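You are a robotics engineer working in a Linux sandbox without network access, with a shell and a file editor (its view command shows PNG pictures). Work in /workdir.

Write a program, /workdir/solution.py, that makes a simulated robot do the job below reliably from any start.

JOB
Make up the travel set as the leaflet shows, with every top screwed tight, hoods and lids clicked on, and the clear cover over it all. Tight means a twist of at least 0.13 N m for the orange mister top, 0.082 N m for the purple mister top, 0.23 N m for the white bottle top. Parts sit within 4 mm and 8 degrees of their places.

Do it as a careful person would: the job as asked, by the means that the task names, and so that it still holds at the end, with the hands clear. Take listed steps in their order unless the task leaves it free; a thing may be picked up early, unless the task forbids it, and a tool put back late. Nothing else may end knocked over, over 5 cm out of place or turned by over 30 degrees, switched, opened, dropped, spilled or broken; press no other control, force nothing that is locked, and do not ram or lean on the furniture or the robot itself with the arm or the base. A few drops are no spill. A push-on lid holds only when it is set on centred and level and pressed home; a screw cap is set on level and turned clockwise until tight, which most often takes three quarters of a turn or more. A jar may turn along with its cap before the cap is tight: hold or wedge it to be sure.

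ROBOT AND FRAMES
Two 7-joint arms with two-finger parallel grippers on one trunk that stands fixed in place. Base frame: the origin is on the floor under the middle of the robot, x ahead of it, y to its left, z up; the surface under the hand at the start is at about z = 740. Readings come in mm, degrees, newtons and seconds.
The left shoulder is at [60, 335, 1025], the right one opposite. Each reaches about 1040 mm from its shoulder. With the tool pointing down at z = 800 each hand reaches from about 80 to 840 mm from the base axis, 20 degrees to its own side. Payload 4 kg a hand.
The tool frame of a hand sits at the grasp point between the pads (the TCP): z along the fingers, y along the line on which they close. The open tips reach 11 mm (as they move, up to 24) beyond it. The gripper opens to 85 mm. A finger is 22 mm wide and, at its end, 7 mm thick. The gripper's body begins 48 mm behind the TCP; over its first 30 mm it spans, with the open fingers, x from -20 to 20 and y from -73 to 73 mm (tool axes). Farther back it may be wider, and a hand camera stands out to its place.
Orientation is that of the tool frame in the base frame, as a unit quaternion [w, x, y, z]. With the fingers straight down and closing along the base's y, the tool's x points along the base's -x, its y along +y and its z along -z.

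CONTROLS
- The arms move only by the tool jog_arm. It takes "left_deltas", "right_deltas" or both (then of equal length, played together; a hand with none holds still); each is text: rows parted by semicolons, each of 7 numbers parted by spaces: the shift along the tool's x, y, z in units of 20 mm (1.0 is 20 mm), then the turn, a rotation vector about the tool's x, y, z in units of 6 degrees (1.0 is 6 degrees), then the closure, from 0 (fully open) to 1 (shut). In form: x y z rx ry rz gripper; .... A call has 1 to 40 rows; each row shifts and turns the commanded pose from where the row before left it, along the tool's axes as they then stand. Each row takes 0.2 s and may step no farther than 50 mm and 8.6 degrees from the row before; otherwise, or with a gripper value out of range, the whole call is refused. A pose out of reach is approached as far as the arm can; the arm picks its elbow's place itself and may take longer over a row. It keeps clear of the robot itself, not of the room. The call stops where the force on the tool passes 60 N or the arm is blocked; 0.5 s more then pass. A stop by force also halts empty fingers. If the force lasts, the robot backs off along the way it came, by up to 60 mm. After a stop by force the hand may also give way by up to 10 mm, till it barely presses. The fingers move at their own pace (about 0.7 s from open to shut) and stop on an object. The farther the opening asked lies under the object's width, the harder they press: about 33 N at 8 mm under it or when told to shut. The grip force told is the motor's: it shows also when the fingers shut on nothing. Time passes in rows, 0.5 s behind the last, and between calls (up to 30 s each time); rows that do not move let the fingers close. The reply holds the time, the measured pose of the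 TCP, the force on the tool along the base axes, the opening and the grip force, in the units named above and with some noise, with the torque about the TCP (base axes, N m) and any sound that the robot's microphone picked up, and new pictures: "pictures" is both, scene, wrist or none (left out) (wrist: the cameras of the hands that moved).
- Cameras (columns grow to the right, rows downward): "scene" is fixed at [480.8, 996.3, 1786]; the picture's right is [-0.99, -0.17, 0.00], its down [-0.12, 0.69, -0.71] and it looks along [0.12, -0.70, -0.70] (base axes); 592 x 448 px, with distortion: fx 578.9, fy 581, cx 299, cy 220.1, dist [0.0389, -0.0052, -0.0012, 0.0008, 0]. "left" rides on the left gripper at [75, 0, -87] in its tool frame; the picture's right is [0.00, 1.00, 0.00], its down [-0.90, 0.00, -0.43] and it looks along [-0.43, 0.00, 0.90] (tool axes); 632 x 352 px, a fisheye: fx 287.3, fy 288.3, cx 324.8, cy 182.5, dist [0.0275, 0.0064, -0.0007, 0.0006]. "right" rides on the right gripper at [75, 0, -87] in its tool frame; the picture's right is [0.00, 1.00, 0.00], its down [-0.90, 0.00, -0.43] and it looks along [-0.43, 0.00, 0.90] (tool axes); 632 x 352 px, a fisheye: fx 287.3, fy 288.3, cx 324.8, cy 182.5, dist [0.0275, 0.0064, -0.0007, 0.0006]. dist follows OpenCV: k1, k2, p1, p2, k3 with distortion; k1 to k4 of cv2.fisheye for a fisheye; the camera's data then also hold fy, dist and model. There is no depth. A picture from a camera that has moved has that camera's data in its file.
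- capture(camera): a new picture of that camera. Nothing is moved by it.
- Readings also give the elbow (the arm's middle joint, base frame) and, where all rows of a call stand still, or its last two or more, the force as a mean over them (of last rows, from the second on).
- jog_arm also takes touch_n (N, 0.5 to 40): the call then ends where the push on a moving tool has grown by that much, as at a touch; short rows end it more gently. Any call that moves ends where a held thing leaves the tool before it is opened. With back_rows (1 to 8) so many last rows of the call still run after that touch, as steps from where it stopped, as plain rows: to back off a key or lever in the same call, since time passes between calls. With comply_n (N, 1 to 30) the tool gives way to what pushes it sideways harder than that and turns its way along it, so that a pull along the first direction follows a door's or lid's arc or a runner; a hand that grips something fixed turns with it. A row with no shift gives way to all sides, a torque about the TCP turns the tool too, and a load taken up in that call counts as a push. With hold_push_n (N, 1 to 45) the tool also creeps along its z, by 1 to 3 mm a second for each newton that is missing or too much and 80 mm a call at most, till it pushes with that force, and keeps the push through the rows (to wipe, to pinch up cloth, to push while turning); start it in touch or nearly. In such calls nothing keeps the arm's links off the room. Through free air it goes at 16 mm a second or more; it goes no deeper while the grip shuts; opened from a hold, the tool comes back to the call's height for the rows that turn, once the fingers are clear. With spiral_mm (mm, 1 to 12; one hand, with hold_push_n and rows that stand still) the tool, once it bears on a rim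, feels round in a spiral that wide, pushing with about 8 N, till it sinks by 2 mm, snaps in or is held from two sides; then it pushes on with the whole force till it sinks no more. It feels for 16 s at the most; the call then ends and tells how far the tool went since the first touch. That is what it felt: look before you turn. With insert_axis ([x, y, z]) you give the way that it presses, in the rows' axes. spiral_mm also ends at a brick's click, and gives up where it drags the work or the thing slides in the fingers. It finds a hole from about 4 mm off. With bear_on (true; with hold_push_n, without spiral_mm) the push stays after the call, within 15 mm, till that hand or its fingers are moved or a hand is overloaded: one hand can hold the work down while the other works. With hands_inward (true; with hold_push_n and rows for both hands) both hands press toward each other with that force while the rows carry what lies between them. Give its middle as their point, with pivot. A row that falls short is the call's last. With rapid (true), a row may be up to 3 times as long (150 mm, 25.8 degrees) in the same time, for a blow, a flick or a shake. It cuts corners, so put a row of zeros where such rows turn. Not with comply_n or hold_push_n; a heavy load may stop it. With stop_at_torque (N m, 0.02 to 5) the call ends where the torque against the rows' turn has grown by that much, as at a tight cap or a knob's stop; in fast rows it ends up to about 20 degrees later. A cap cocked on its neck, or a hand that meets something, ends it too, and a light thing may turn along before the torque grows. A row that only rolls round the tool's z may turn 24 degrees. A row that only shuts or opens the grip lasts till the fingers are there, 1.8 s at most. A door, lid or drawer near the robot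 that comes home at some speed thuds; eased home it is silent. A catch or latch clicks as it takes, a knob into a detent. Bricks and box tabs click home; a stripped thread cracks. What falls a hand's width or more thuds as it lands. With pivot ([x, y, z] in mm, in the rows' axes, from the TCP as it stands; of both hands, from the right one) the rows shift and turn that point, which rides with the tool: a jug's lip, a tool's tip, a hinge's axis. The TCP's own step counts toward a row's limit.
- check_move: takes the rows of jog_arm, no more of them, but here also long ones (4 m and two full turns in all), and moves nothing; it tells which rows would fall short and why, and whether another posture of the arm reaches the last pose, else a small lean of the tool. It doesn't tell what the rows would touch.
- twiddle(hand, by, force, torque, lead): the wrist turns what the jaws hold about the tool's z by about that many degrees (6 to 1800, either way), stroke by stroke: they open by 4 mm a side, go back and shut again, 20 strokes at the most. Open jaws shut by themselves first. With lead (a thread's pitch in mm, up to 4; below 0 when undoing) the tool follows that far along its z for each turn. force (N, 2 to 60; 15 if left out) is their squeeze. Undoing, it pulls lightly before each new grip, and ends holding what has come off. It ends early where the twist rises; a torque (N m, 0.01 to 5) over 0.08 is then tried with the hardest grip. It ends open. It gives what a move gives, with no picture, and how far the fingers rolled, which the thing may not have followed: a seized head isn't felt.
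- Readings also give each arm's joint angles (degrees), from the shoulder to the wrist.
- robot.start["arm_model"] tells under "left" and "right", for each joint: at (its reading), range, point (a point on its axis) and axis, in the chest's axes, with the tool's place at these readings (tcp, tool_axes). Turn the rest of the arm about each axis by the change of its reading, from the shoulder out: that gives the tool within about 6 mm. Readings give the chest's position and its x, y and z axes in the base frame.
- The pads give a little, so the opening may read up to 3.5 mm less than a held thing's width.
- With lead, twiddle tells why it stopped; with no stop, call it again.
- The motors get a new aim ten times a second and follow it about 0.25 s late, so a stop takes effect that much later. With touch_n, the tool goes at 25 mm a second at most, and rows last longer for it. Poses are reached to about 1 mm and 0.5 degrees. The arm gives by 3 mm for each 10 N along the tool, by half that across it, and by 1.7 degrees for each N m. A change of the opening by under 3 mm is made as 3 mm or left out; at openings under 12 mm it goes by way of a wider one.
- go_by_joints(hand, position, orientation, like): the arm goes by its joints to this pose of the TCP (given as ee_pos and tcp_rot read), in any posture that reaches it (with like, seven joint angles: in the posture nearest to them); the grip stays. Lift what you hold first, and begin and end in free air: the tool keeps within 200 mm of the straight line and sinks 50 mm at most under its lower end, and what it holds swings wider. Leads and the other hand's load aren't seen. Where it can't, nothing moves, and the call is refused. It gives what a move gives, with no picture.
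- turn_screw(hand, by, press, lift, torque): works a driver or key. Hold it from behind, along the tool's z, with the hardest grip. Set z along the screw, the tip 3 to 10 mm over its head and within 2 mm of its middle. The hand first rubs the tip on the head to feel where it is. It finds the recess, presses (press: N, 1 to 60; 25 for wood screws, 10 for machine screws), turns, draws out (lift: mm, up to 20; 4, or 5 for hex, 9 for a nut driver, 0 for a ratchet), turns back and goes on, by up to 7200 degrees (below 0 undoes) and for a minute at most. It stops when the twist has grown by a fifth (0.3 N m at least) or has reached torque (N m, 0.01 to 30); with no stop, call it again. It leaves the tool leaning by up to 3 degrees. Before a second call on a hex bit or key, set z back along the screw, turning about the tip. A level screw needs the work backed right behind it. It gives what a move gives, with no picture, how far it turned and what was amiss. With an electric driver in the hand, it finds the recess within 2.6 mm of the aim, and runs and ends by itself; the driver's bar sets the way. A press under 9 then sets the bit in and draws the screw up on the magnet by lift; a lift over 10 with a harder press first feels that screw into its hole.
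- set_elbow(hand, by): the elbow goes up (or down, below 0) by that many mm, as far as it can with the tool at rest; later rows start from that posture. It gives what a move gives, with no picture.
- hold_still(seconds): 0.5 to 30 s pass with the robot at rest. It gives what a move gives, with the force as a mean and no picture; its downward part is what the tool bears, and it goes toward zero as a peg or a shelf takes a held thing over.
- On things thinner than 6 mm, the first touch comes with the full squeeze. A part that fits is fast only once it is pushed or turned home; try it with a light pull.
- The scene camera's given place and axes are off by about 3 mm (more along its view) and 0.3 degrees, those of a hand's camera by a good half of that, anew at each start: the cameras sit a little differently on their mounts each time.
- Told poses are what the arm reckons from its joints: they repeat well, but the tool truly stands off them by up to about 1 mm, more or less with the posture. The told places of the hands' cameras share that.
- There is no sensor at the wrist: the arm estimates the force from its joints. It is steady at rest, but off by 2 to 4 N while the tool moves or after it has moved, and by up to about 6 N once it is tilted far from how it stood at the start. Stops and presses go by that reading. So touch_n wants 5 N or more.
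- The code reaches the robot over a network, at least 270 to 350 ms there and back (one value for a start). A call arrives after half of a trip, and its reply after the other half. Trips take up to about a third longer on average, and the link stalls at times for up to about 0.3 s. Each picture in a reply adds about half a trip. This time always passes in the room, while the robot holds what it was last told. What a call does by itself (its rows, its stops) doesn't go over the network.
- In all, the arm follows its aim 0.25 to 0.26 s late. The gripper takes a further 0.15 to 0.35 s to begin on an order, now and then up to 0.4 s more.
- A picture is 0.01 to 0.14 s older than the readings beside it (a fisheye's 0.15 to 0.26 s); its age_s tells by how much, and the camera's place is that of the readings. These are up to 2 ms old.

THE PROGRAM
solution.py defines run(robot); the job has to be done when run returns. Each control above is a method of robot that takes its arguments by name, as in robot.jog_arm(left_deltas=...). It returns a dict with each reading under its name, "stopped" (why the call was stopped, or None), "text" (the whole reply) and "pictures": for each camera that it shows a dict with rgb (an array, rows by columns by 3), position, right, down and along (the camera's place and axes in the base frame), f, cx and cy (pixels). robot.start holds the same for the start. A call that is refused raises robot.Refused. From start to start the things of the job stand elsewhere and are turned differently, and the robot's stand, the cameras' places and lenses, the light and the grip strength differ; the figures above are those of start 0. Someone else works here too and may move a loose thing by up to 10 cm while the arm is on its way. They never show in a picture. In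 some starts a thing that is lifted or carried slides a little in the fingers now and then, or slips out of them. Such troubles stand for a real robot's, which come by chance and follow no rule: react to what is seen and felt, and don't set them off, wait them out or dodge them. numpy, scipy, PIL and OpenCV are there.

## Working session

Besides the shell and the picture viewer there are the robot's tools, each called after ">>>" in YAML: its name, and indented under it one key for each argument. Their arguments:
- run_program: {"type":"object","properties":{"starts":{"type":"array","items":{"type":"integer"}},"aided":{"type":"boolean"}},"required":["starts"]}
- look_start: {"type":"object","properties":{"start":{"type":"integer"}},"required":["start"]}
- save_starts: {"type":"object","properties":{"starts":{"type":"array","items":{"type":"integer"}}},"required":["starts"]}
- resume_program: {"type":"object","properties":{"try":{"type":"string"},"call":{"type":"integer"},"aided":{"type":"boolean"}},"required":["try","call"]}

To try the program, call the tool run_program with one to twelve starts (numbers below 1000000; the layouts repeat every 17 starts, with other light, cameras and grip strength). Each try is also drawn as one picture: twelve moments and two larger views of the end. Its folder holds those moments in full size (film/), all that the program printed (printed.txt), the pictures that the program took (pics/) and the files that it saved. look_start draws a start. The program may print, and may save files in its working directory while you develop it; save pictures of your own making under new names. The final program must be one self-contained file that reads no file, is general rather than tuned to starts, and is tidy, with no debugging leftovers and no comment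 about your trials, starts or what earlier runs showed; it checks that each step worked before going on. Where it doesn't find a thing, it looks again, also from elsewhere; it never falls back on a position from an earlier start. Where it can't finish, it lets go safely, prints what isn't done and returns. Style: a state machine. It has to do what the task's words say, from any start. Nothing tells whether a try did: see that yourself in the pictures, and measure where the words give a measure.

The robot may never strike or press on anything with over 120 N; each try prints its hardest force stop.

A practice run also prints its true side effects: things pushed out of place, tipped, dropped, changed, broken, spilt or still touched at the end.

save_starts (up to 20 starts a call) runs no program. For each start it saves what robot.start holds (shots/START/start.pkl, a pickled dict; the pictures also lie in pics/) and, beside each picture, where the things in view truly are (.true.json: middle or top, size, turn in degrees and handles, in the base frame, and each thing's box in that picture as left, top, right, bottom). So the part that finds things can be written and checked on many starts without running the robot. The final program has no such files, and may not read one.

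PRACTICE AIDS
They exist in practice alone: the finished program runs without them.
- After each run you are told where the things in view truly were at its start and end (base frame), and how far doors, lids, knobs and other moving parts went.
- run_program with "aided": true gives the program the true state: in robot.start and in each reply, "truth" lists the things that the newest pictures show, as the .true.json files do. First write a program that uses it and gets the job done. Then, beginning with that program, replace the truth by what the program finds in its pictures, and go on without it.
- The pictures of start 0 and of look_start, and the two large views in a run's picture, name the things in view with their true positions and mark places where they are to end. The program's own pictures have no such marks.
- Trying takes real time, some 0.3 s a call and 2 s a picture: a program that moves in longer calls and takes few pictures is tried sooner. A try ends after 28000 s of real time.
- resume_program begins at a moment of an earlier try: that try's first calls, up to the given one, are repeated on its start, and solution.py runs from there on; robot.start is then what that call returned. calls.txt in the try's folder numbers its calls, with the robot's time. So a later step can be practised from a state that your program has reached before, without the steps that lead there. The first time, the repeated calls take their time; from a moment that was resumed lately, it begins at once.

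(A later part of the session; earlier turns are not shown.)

View /workdir/v/a.png

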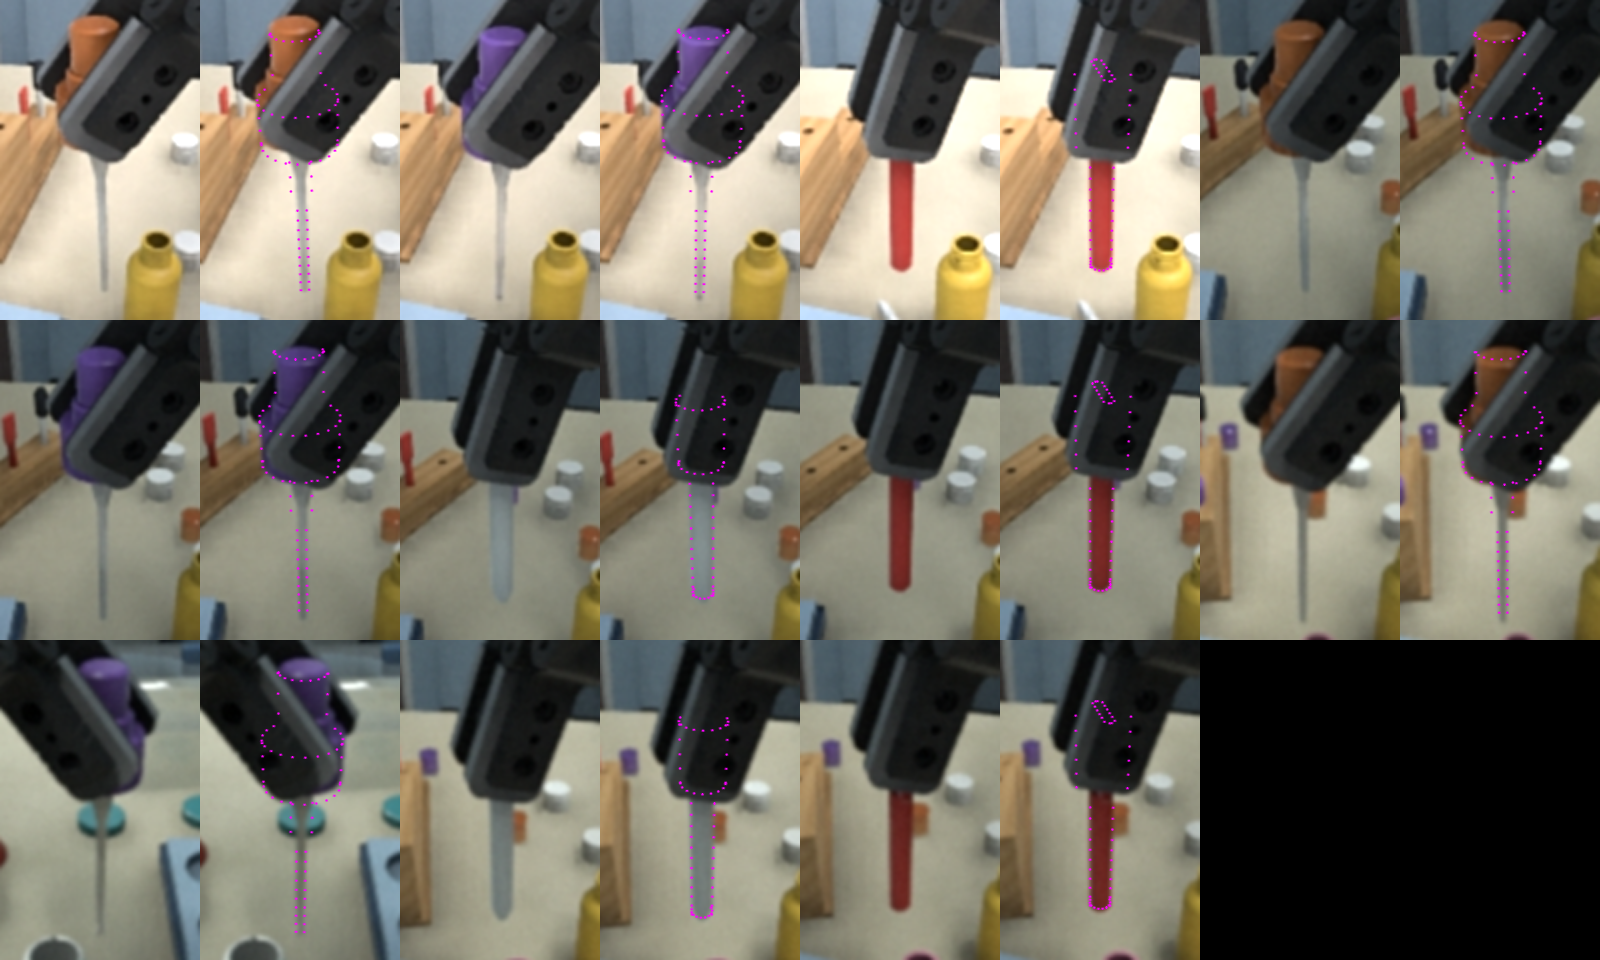

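```bash
cd /workdir/dev/src; wc -l *.py; cat a_head.py b_things.py
```

```text
  144 a_head.py
  225 b_things.py
  173 c_view.py
  448 d_find.py
  251 e_arm.py
  309 f_plan.py
  470 g_job.py
 2020 total
"""Makes up the travel set: bottles, tops, hoods, pots, lids and tools go into the case, the cover over them.

Lengths are in mm, angles in degrees, forces in N. A hand's attitude is given by its heading (where the
fingers point, seen from above), its lean from the vertical and its roll about the heading.
"""
import copy
import functools
import itertools
import math
from dataclasses import dataclass, replace

import cv2
import numpy as np
from scipy.spatial import cKDTree
from scipy.spatial.transform import Rotation

TABLE, TABLE_EDGE = 740.0, 495.0
UP = np.array([0.0, 0.0, 1.0])
HANDS = ('left', 'right')
TRAVEL_HEIGHT = 950.0


class Trouble(Exception):
    """A step did not go as it should."""


# ---------------------------------------------------------------------------------------------- geometry

def turn(angle):
    c, s = math.cos(math.radians(angle)), math.sin(math.radians(angle))
    return np.array([[c, -s, 0.0], [s, c, 0.0], [0.0, 0.0, 1.0]])


def attitude(heading, lean, roll=0.0):
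    """Tool axes, with the camera on the upper, far side of the fingers."""
    (c, cr), (s, sr) = np.cos(np.radians((lean, roll))), np.sin(np.radians((lean, roll)))
    return turn(heading) @ np.array([[c, 0.0, s], [-s * sr, -cr, c * sr], [s * cr, -sr, -c * cr]])


def swung(axis):
    """The shortest rotation that brings the vertical onto an axis."""
    spin, c, s = turn(azimuth(axis)), axis[2], math.hypot(axis[0], axis[1])
    return spin @ np.array([[c, 0.0, s], [0.0, 1.0, 0.0], [-s, 0.0, c]]) @ spin.T


def pitch_of(axis, heading):
    """How far an axis leans from the vertical toward a heading."""
    return math.degrees(math.atan2(turn(heading)[:, 0] @ axis, axis[2]))


def azimuth(vector):
    return math.degrees(math.atan2(vector[1], vector[0]))


def unit(vectors):
    return vectors / (np.linalg.norm(vectors, axis=-1, keepdims=True) + 1e-9)


def wrap(angle, period=360.0):
    return (angle + period / 2) % period - period / 2


def point(xy, z):
    return np.array([xy[0], xy[1], z], float)


def apart(a, b):
    return math.hypot(a[0] - b[0], a[1] - b[1])


def circle(radius, height, count=48):
    """Points of a level circle round the z axis, and the tangents at them."""
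    a = np.linspace(0, 2 * np.pi, count, endpoint=False)
    c, s = np.cos(a), np.sin(a)
    return np.stack([radius * c, radius * s, np.full(count, float(height))], 1), np.stack([-s, c, 0 * a], 1)


def line(a, b, pitch=3.0):
    """Points along a straight edge, short of its ends, and the tangents at them."""
    a, b = np.array(a, float), np.array(b, float)
    length = np.linalg.norm(b - a)
    t = np.linspace(1.2, length - 1.2, max(2, int(length / pitch)))[:, None] / length
    return a + t * (b - a), np.tile((b - a) / length, (len(t), 1))


def joined(edges):
    return np.vstack([e[0] for e in edges]), np.vstack([e[1] for e in edges])


def rectangle(length, width, height, pitch=3.0):
    corners = [(u * length / 2, v * width / 2, height) for u, v in ((-1, -1), (1, -1), (1, 1), (-1, 1))]
    return joined([line(corners[i - 1], corners[i], pitch) for i in range(4)])


# ----------------------------------------------------------------------------------------------- gripper

# The point between the finger tips lies this far beyond the TCP. The camera's place is given from that point.
GRIP_DEPTH = 12.0
CAMERA = np.array([75.0, 0.0, -87.0 - GRIP_DEPTH])


def finger_links(opening):
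    """The links of one finger: outline in the tool's (y, z) plane and half width along x."""
    y = opening / 2
    tip = math.sqrt(57.5 ** 2 - (y - 5.7) ** 2) - 33
    swing = math.radians(40) - math.asin((y - 5.7) / 57.5)
    elbow = np.array([30.6 + 31.8 * math.cos(swing - 0.13), -83.5 + 31.8 * math.sin(swing - 0.13)])
    knuckle = np.array([y + 25.5, tip - 51])
    inner = np.array([y + 7.5, tip - 44.5])
    return [
        ([(y, tip), (y + 7.3, tip), (y + 7.3, tip - 38), (y, tip - 38)], 11.0),
        ([(y + 7, tip - 17), (y + 12, tip - 22), (y + 15, tip - 36), (y + 7, tip - 38)], 9.0),
        ([(y + 2, tip - 38), (y + 14, tip - 36), knuckle + (3, 5.5), knuckle + (6, 0), knuckle + (0, -6),
          inner + (-4, -6)], 13.5),
        ([knuckle + (0, 6), knuckle + (6, 2), elbow + (6, 0), elbow + (-6, 0), knuckle + (-6, 0)], 10.0),
        ([inner + (0, 6), inner + (6, 2), (19, -79), (7, -77), inner + (-6, 2)], 19.5),
        ([elbow + (6, 0), (37, -90), (25, -83), elbow + (-4, 5)], 10.0)]


def finger_corners(opening):
    """Corner points, in the tool frame, of each link of both fingers."""
    return [np.array([(x, side * y, z) for y, z in outline for x in (-half, half)])
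            for outline, half in finger_links(opening) for side in (-1, 1)]


def prism(outline, half, pitch=6.0):
    """Points (a, b, c) on a prism: its outline is given in (a, b), and c runs from -half to half."""
    outline = np.array(outline, float)
    rim = np.vstack([np.linspace(a, b, math.ceil(apart(a, b) / pitch), endpoint=False)
                     for a, b in zip(outline, np.roll(outline, -1, 0))])
    return np.vstack([np.column_stack([rim, np.full(len(rim), c)]) for c in np.linspace(-half, half, 2 + int(half / 6))])


@functools.cache
def hand_points(opening):
    """Points, in the tool frame, all over the fingers, the body, the wrist and the camera."""
    palm = ([(-22, -48), (22, -48), (38, -78), (38, -96), (-38, -96), (-38, -78)], 19.0)
    fittings = (([(-55, -78), (-30, -78), (-30, -118), (-55, -118)], 18.0),
                ([(62, -95), (91, -80), (101, -100), (72, -114), (38, -124), (38, -112)], 14.0),
                ([(38, -136), (84, -136), (84, -160), (38, -160)], 46.0))
    parts = [prism(*link)[:, (2, 0, 1)] * (1, side, 1) for link in finger_links(opening) for side in (-1, 1)]
    parts += [prism(*palm)[:, (2, 0, 1)]] + [prism(*fitting)[:, (0, 2, 1)] for fitting in fittings]
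    parts += [circle(38 if z > -190 else 48, z, 24)[0] for z in range(-96, -330, -14)]
    return np.vstack(parts)

# ------------------------------------------------------------------------------------------------ things

# Log red/green and blue/green against the table, the spread of these, and the range of log brightness.
COLOURS = {
    'green': ((-0.50, -0.16), 0.09, -2.2, 0.4), 'yellow': ((0.13, -0.60), 0.09, -2.0, 0.5),
    'pink': ((0.42, 0.32), 0.09, -2.4, 0.3), 'orange': ((0.46, -0.43), 0.09, -1.5, 0.1),
    'purple': ((0.26, 0.71), 0.11, -1.7, 0.1), 'red': ((0.84, -0.03), 0.13, -2.0, -0.2),
    'teal': ((-0.61, 0.14), 0.10, -1.4, 0.4), 'white': ((-0.055, 0.12), 0.045, -1.0, 0.8),
    'clear': ((0.0, 0.02), 0.06, -0.7, 0.8), 'black': ((-0.07, 0.18), 0.13, -3.0, -1.0),
    'wood': ((0.21, -0.22), 0.08, -1.3, 0.1), 'plate': ((-0.18, 0.22), 0.05, -0.7, 0.5),
    'navy': ((-0.29, 0.36), 0.08, -1.6, -0.3)}


@dataclass(frozen=True, eq=False)
class Kind:
    """A round thing, described by pairs of radius and height over its foot.

    Its rings are the edges that tell it from above, its rims are the other ones. It has its colour from the
    first to the last of the tinted heights, and at the start its foot is at the given z.
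    """
    name: str
    colour: str
    tinted: tuple
    profile: tuple
    rings: tuple
    rims: tuple = ()
    hollow: tuple = ((0, 0),)
    foot: float = TABLE

    @property
    def height(self):
        return self.profile[-1][1]

    @property
    def tail(self):
        return -self.profile[0][1]

    @property
    def radius(self):
        return max(r for r, _ in self.profile)

    def radius_at(self, height):
        radii, heights = zip(*self.profile)
        return np.interp(height, heights, radii, 0, 0)

    def holds(self, points):
        """Which points lie inside the material."""
        radii, heights = zip(*self.hollow)
        out, z = np.hypot(points[..., 0], points[..., 1]), points[..., 2]
        return (out < self.radius_at(z) - 0.3) & (out > np.interp(z, heights, radii, -1, -1) + 0.3)

    def slices(self):
        """Radii and heights of circles all along the outside."""
        return np.vstack([np.linspace(a, b, 2 + int((b[1] - a[1]) / 9)) for a, b in zip(self.profile, self.profile[1:])])


def squeeze_bottle(colour):
    return Kind(colour + ' bottle', colour, (2, 80), ((18, 0), (18, 63), (10, 70), (10, 86)), ((7, 86), (17.7, 64)),
                ((17.3, 0.5),), ((7, 3), (7, 86)))


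def mister_top(colour):
    profile = ((1.6, -68), (1.6, -26), (3.5, -20), (3.5, -0.1), (12, 0), (12, 16), (8.5, 16.5), (8.5, 22), (7, 23), (7, 38))
    return Kind(colour + ' mister top', colour, (2, 36), profile, ((6.8, 37), (12.1, 16)), ((12, 0),), foot=818.0)


def hood(colour):
    return Kind(colour + ' hood', colour, (4, 24, 24), ((11, 0), (11, 24)), ((10.8, 24),), ((11, 0),))


MISTER = Kind('mister bottle', 'clear', (2, 88), ((16.5, 0), (16.5, 68), (9.5, 75), (9.5, 90)),
              ((9.2, 90), (16.3, 68), (16.3, 35), (15.5, 1)))
GREEN, YELLOW, PINK = (squeeze_bottle(colour) for colour in ('green', 'yellow', 'pink'))
ORANGE_TOP, PURPLE_TOP = mister_top('orange'), mister_top('purple')
ORANGE_HOOD, PURPLE_HOOD = hood('orange'), hood('purple')
CAP = Kind('white bottle top', 'white', (2, 20), ((13.5, 0), (13.5, 22)), ((13.15, 21.3),),
           ((13.4, 0), (11, 0), (11, 17)), ((11, 0), (11, 17)))
POT = Kind('cream pot', 'white', (2, 28), ((21.3, 0), (21.3, 21), (19.5, 22), (19.5, 30)), ((16.25, 30), (19.5, 30)),
           ((16.25, 4), (21.3, 21), (21, 0.5)), ((16.25, 4), (16.25, 30)))
LID = Kind('pot lid', 'teal', (1, 10), ((22.5, 0), (22.5, 11)), ((22.4, 10.6),),
           ((22.5, 0), (20, 0), (20, 8)), ((20, 0), (20, 8)))
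FUNNEL = Kind('funnel', 'red', (1, 50), ((23, 0), (23, 3), (5.7, 35), (4.8, 54)), ((23.1, 2), (3, 54.5)),
              hollow=((21.5, 0), (4, 35), (3, 54)))
DROPPER = Kind('dropper', 'black', (58, 80), ((3.7, 0), (3.7, 55), (7, 56), (7, 78), (5, 81), (2, 85)), ((7.1, 78),),
               ((3.8, 3), (7, 57)), foot=746.0)
SPATULA = Kind('spatula', 'red', (3, 75), ((3.7, 0), (3.7, 50), (8, 51), (8, 78)), (), ((3.8, 3),), foot=746.0)


@dataclass(frozen=True, eq=False)
class Fixture:
    """A box-like thing. Its blocks and its marks, of the telling colour, are (from u, to u, width, top z)."""
    name: str
    colour: str
    blocks: tuple
    marks: tuple
    foot: float = TABLE
    tail: float = 0.0

    @property
    def height(self):
        return max(top for *_, top in self.blocks) - TABLE


CASE = Fixture('case', 'plate', ((-156, 156, 136, 770),), ((-151, 151, 126, 770),))
RACK = Fixture('rack', 'wood', ((-112, -3, 40, 818), (-112, 112, 48, 768)),
               ((-110, 110, 38, 766), (-112, 112, 48, 744)))
COVER = Fixture('cover', 'navy', ((-155, 155, 134, 853), (-30, 30, 15, 872)),
                ((-30, 30, 15, 870), (-30, 30, 15, 860)))

PLATE = 770.0
# The case's wells: place along and across it, radius, and height of the floor.
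WELLS = ((-120, 31, 16.7, 748), (-60, 31, 16.7, 748), (0, 31, 18.15, 748), (60, 31, 18.15, 748),
         (120, 31, 18.15, 748), (-112, -31, 21.8, 758), (-46, -31, 21.8, 758), (22, -31, 23.3, 758),
         (80, -31, 3.95, 748), (125, -31, 3.95, 748))
RACK_HOLES = {PURPLE_TOP: -85, ORANGE_TOP: -30, SPATULA: 35, DROPPER: 85}
# In the order in which they are searched for, the plainest first.
LOOSE = {GREEN: 1, YELLOW: 1, PINK: 1, FUNNEL: 1, LID: 2, POT: 2, PURPLE_HOOD: 1, ORANGE_HOOD: 1, CAP: 3, MISTER: 2}


def outline(kind, eye, pitch=1.6):
    """The edges of a part for an eye in its own frame: points, tangents, and which of them are in sight."""
    if kind is COVER:
        points, tangents = joined([rectangle(305.5, 128.8, 0, 4), rectangle(59, 15.2, kind.height, 1.5)])
        return points, tangents, np.ones(len(points), bool)
    edges = [circle(r, h, int((50 + 3 * r) / pitch)) for r, h in kind.rings + kind.rims]
    if kind is SPATULA:
        edges.append(rectangle(16, 3, kind.height, 0.6 * pitch))
    real = [True] * sum(len(points) for points, _ in edges)
    facing = azimuth(eye)
    for (r0, h0), (r1, h1) in zip(kind.profile, kind.profile[1:]):
        cosine = (r0 + (r1 - r0) * (eye[2] - h0) / (h1 - h0)) / (math.hypot(eye[0], eye[1]) + 1e-6)
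        for side in (-1, 1) if h1 - h0 > 8 else ():
            out = turn(facing + side * math.degrees(math.acos(np.clip(cosine, -1, 1))))[:, 0]
            edges.append(line(r0 * out + h0 * UP, r1 * out + h1 * UP, pitch))
            real += [abs(cosine) < 0.5] * len(edges[-1][0])
    points, tangents = joined(edges)
    rays = points[:, None] + np.arange(2.5, 100)[:, None] * unit(eye - points)[:, None]
    return points, tangents, np.array(real) & ((kind is MISTER) | ~kind.holds(rays).any(1))


@dataclass(eq=False)
class Thing:
    """A thing at its place. It is doubtful if it has not been seen well enough to be taken."""
    kind: object
    xy: np.ndarray
    foot: float = TABLE
    yaw: float = 0.0
    axis: tuple = (0.0, 0.0, 1.0)
    doubtful: bool = False

    @classmethod
    def about(cls, kind, middle, axis, yaw=0.0):
        foot = middle - (kind.height - kind.tail) / 2 * np.array(axis)
        return cls(kind, foot[:2], foot[2], yaw, tuple(axis))

    @property
    def frame(self):
        return swung(self.axis) @ turn(self.yaw)

    @property
    def upright(self):
        return self.tilt < 3

    @property
    def tilt(self):
        return math.degrees(math.atan2(math.hypot(*self.axis[:2]), self.axis[2]))

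    @property
    def in_order(self):
        """Whether it is known to stand as such things do at the start."""
        return self.upright and abs(self.foot - self.kind.foot) < 2 and not self.doubtful

    @property
    def top(self):
        return self.centre(self.kind.height)

    @property
    def middle(self):
        return self.centre((self.kind.height - self.kind.tail) / 2)

    def centre(self, height=0.0):
        return point(self.xy, self.foot) + height * np.array(self.axis)

    def at(self, u, v=0.0):
        return self.xy + turn(self.yaw)[:2, :2] @ (u, v)

    def hulls(self):
        """Sets of points whose convex hulls cover the thing."""
        if isinstance(self.kind, Fixture):
            hulls = [np.array([(u, v, z) for u in np.linspace(a, b, 20) for v in np.linspace(-w / 2, w / 2, 9)
                               for z in (0, top - TABLE)]) for a, b, w, top in self.kind.blocks]
        else:
            rims = [circle(r, h, 12)[0] for r, h in self.kind.slices]
            hulls = [np.vstack(pair) for pair in zip(rims, rims[1:])]
        frame = self.frame
        return [self.centre() + hull @ frame.T for hull in hulls]

    def surface(self):
        return np.vstack(self.hulls())

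    @property
    def highest(self):
        return self.surface()[:, 2].max()

    def resting(self, level):
        """The same thing, with its lowest point at a level."""
        return replace(self, foot=self.foot + level - self.surface()[:, 2].min())

    def distance(self, points):
        """How far each of some points is from the thing, or from the space under it."""
        if isinstance(self.kind, Fixture):
            local = (points - self.centre()) @ self.frame
            gaps = np.array([np.stack([np.abs(local[..., 0] - (a + b) / 2) - (b - a) / 2, np.abs(local[..., 1]) - w / 2,
                                       local[..., 2] - top + TABLE], -1) for a, b, w, top in self.kind.blocks])
        else:
            gaps = np.array([np.stack([np.hypot(points[..., 0] - x, points[..., 1] - y) - r, points[..., 2] - z], -1)
                             for x, y, z, r in self._columns()])
        return (np.linalg.norm(np.maximum(gaps, 0), axis=-1) + np.minimum(gaps.max(-1), 0)).min(0)

    def _columns(self):
        """Upright cylinders (x, y, top z, radius) that hold a round thing."""
        slices = dict(self.kind.slices).items() if self.upright else self.kind.slices
        return [(*self.centre(h) + r * math.hypot(*self.axis[:2]) * UP, r) for r, h in slices]
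```

```bash
cd /workdir/dev/src; cat c_view.py
```

```text
# ------------------------------------------------------------------------------------------------ seeing

class View:
    """A picture of a hand's camera, with the place that it was taken from."""

    def __init__(self, picture, tcp, tool, opening, offset=(0, 0, 0), white=None):
        self.picture, self.tcp, self.tool, self.opening = picture, tcp, tool, opening
        self.origin = np.asarray(picture['position'], float) + tool @ offset
        self.axes = np.array([picture['right'], picture['down'], picture['along']], float)
        self.focal = np.array([picture['f'], picture.get('fy', picture['f'])], float)
        self.centre = np.array([picture['cx'], picture['cy']], float) - 0.5
        self.lens = np.asarray(picture['dist'], float)
        self.rgb = cv2.GaussianBlur(picture['rgb'].astype(np.float32), (0, 0), 0.7)
        self.log = np.log(self.rgb + 6)
        self.framed = self._frame_mask()
        self.free = self.framed * (1 - self._finger_mask())
        self.table = self._table_colour(white)

    def project(self, points):
        local = (np.asarray(points) - self.origin) @ self.axes.T
        across = np.hypot(local[..., 0], local[..., 1]) + 1e-9
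        angle = np.minimum(np.arctan2(across, local[..., 2]), 1.5)
        scale = angle * (1 + angle ** 2 * np.polyval(self.lens[::-1], angle ** 2)) / across
        return local[..., :2] * scale[..., None] * self.focal + self.centre

    @staticmethod
    def sample(image, pixels):
        grid = np.asarray(pixels, np.float32)
        grid = grid if grid.ndim == 3 else grid.reshape(1, -1, 2)
        values = cv2.remap(image, grid[..., 0], grid[..., 1], cv2.INTER_LINEAR)
        return values.reshape(np.shape(pixels)[:-1] + image.shape[2:])

    def _frame_mask(self):
        rows, columns = np.indices(self.rgb.shape[:2])
        mask = (np.hypot(columns - self.centre[0], rows - self.centre[1]) < 1.08 * self.focal[0]).astype(np.float32)
        mask[:2] = mask[-2:] = mask[:, :2] = mask[:, -2:] = 0
        return mask

    def _finger_mask(self):
        mask = np.zeros(self.rgb.shape[:2], np.uint8)
        for corners in finger_corners(self.opening):
            between = (corners[:, None] + corners[None]).reshape(-1, 3) / 2
            pixels = self.project(self.tcp + between @ self.tool.T)
            cv2.fillConvexPoly(mask, cv2.convexHull(np.round(pixels).astype(np.int32)), 1)
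        return cv2.dilate(mask, np.ones((7, 7), np.uint8)).astype(np.float32)

    def covered_by(self, things, margin=2):
        mask = np.zeros(self.rgb.shape[:2], np.uint8)
        for hull in (hull for thing in things for hull in thing.hulls()):
            cv2.fillConvexPoly(mask, cv2.convexHull(np.round(self.project(hull)).astype(np.int32)), 1)
        return cv2.dilate(mask, np.ones((2 * margin + 1,) * 2, np.uint8)).astype(np.float32)

    def without(self, things, margin=2):
        """The same view, blind where some things stand."""
        view = copy.copy(self)
        view.free = self.free * (1 - self.covered_by(things, margin))
        return view

    def _table_colour(self, white):
        """Log colour of the bare table top, against which all other colours are judged."""
        x, y = np.meshgrid(np.arange(505, 900, 6.0), np.arange(-460, 560, 6.0))
        pixels = self.project(np.stack([x, y, np.full_like(x, TABLE)], -1))
        colours = self.sample(self.log, pixels)[self.sample(self.free, pixels) > 0.99]
        if len(colours) < 50:
            return np.full(3, 5.0) if white is None else white
        tint = chroma(colours)
        usual = np.median(tint, 0) if white is None else chroma(white)
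        for _ in range(3):
            distance = np.linalg.norm(tint - usual, axis=1)
            bare = distance <= max(0.06, np.percentile(distance, 5))
            usual = np.median(tint[bare], 0)
        return np.median(colours[bare], 0)

    def likeness(self, colour):
        """For each pixel, from 0 to 1, how well it matches a colour."""
        tint, spread, darkest, brightest = COLOURS[colour]
        relative = self.log - self.table.astype(np.float32)
        error = chroma(relative) - np.float32(tint)
        length = np.linalg.norm(tint)
        if length > 0.3:
            along = np.float32(tint) / length
            error = error - 0.5 * (error @ along)[..., None] * along
        light = relative[..., 1]
        beyond = np.maximum(0, np.maximum(darkest - light, light - brightest))
        match = np.exp(-0.5 * ((error ** 2).sum(-1) / spread ** 2 + (beyond / 0.15) ** 2))
        if colour == 'clear':
            glints = self.detail()[..., 1] ** 2
            match = match * 1.6 * glints / (glints + 0.015 ** 2 + 4 * np.median(glints[self.free > 0]))
        return match.astype(np.float32)

    def detail(self):
        """The fine structure of the picture without its soft shadows: all that there is to see of clear plastic."""
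        grey = self.log.mean(2)
        around = cv2.GaussianBlur(grey * self.free, (0, 0), 2.5) / (cv2.GaussianBlur(self.free, (0, 0), 2.5) + 1e-4)
        return np.dstack([cv2.GaussianBlur((grey - around) * self.free, (0, 0), 0.6)] * 3)

    def grain(self):
        """The crests of the picture's edges: each one's direction at twice its angle, shorter where it is faint."""
        gx, gy = (cv2.Sobel(self.log, -1, a, 1 - a, scale=0.125) for a in (1, 0))
        doubled = np.dstack([(gx * gx - gy * gy).sum(2), 2 * (gx * gy).sum(2)])
        energy, angle = np.linalg.norm(doubled, axis=2), np.arctan2(doubled[..., 1], doubled[..., 0]) / 2
        pixels, across = np.dstack(np.indices(energy.shape)[::-1]), np.dstack([np.cos(angle), np.sin(angle)])
        crest = energy >= np.maximum(self.sample(energy, pixels + across), self.sample(energy, pixels - across))
        return doubled * (crest / (energy + 0.025 ** 2 + 4 * np.median(energy[self.framed > 0])))[..., None]

    def edges(self, points, tangents, reach, mask=None):
        """Offsets (pixels, along the normals) of the picture's edges from a model's, and how clear they are."""
        pixels = self.project(points)
        along = unit(self.project(points + 0.2 * tangents) - pixels)
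        normals = along[:, ::-1] * (1, -1)
        steps = np.arange(-reach - 1, reach + 1.01, 0.5)
        probe = pixels[:, None] + steps[None, :, None] * normals[:, None]
        profile = sum(self.sample(self.rgb, probe + k * along[:, None]) for k in (-1, 0, 1)) / 3
        slope = np.linalg.norm(profile[:, 2:] - profile[:, :-2], axis=2)
        steps = steps[1:-1]
        inner = slope[:, 1:-1]
        peaks = inner * ((inner >= slope[:, :-2]) & (inner >= slope[:, 2:]))
        best = np.argmax(peaks * np.exp(-0.5 * (steps[1:-1] / reach) ** 2), axis=1)
        row = np.arange(len(points))
        before, peak, after = (slope[row, best + k] for k in (0, 1, 2))
        offsets = steps[best + 1] + 0.25 * np.clip((before - after) / (before - 2 * peak + after - 1e-6), -1, 1)
        contrast = peaks[row, best] / (0.04 * profile.mean((1, 2)) + 2.5)
        seen = self.sample(self.free if mask is None else mask, pixels) > 0.99
        return pixels, normals, offsets, seen * contrast ** 2 / (1 + contrast ** 2), seen


def chroma(log_colour):
    return log_colour[..., ::2] - log_colour[..., 1:2]


def fit_edges(views, model, guess, freedom, reaches=(4, 3, 2, 1.5), unmasked=False):
    """Adjusts a model's parameters till its edges lie on those of the pictures.

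    model(parameters, view) gives points, their tangents and which of them the view can see. freedom is how far
    each parameter may be expected to lie from the guess. Returns the parameters and the share of the visible
    model that an edge was found for.
    """
    guess, freedom = np.array(guess, float), np.array(freedom, float)
    values, support = guess.copy(), 0.0
    for reach in reaches:
        slopes, offsets, weights, visible = [], [], [], 0
        for view in views:
            points, tangents, shown = model(values, view)
            pixels, normals, offset, weight, seen = view.edges(points, tangents, reach, view.framed if unmasked else None)
            moved = [view.project(model(values + step, view)[0]) for step in 0.05 * np.eye(len(values))]
            slopes.append(np.stack([((m - pixels) * normals).sum(1) / 0.05 for m in moved], 1))
            offsets.append(offset)
            weights.append(weight * shown)
            visible += (seen * shown).sum()
        slopes, offsets, weights = np.vstack(slopes), np.concatenate(offsets), np.concatenate(weights)
        change = np.zeros(len(values))
        for tolerance in np.geomspace(reach, 0.5, 6):
            trust = weights / (1 + ((offsets - slopes @ change) / tolerance) ** 2) ** 2
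            change = np.linalg.solve(slopes.T @ (slopes * trust[:, None]) + np.diag(freedom ** -2),
                                     slopes.T @ (trust * offsets) + (guess - values) / freedom ** 2)
        values = values + change
        support = (weights * (np.abs(offsets - slopes @ change) < 1.0)).sum() / (visible + 4)
    return values, support


def camera_offset(views):
    """How far, in the tool's axes, a camera sits from its told place; judged by the open finger tips."""
    points, tangents = joined([line(a, b, 0.8) for s in (-1, 1) for a, b in (
        ((10.65, s * 42.6, 7.6), (10.65, s * 49.3, 7.6)), ((7, s * 42.6, 10.75), (-7, s * 42.6, 10.75)),
        ((10.65, s * 49.3, 6), (10.65, s * 49.3, -4)), ((-10.9, s * 42.6, 4), (-10.9, s * 42.6, -15)))])

    def model(offset, view):
        return view.tcp + (points - offset) @ view.tool.T, tangents @ view.tool.T, 1.0

    offset, support = fit_edges(views, model, (0, 0, 0), (2, 2, 3), (8, 5, 3, 2), unmasked=True)
    return offset if support > 0.3 else np.zeros(3)
```

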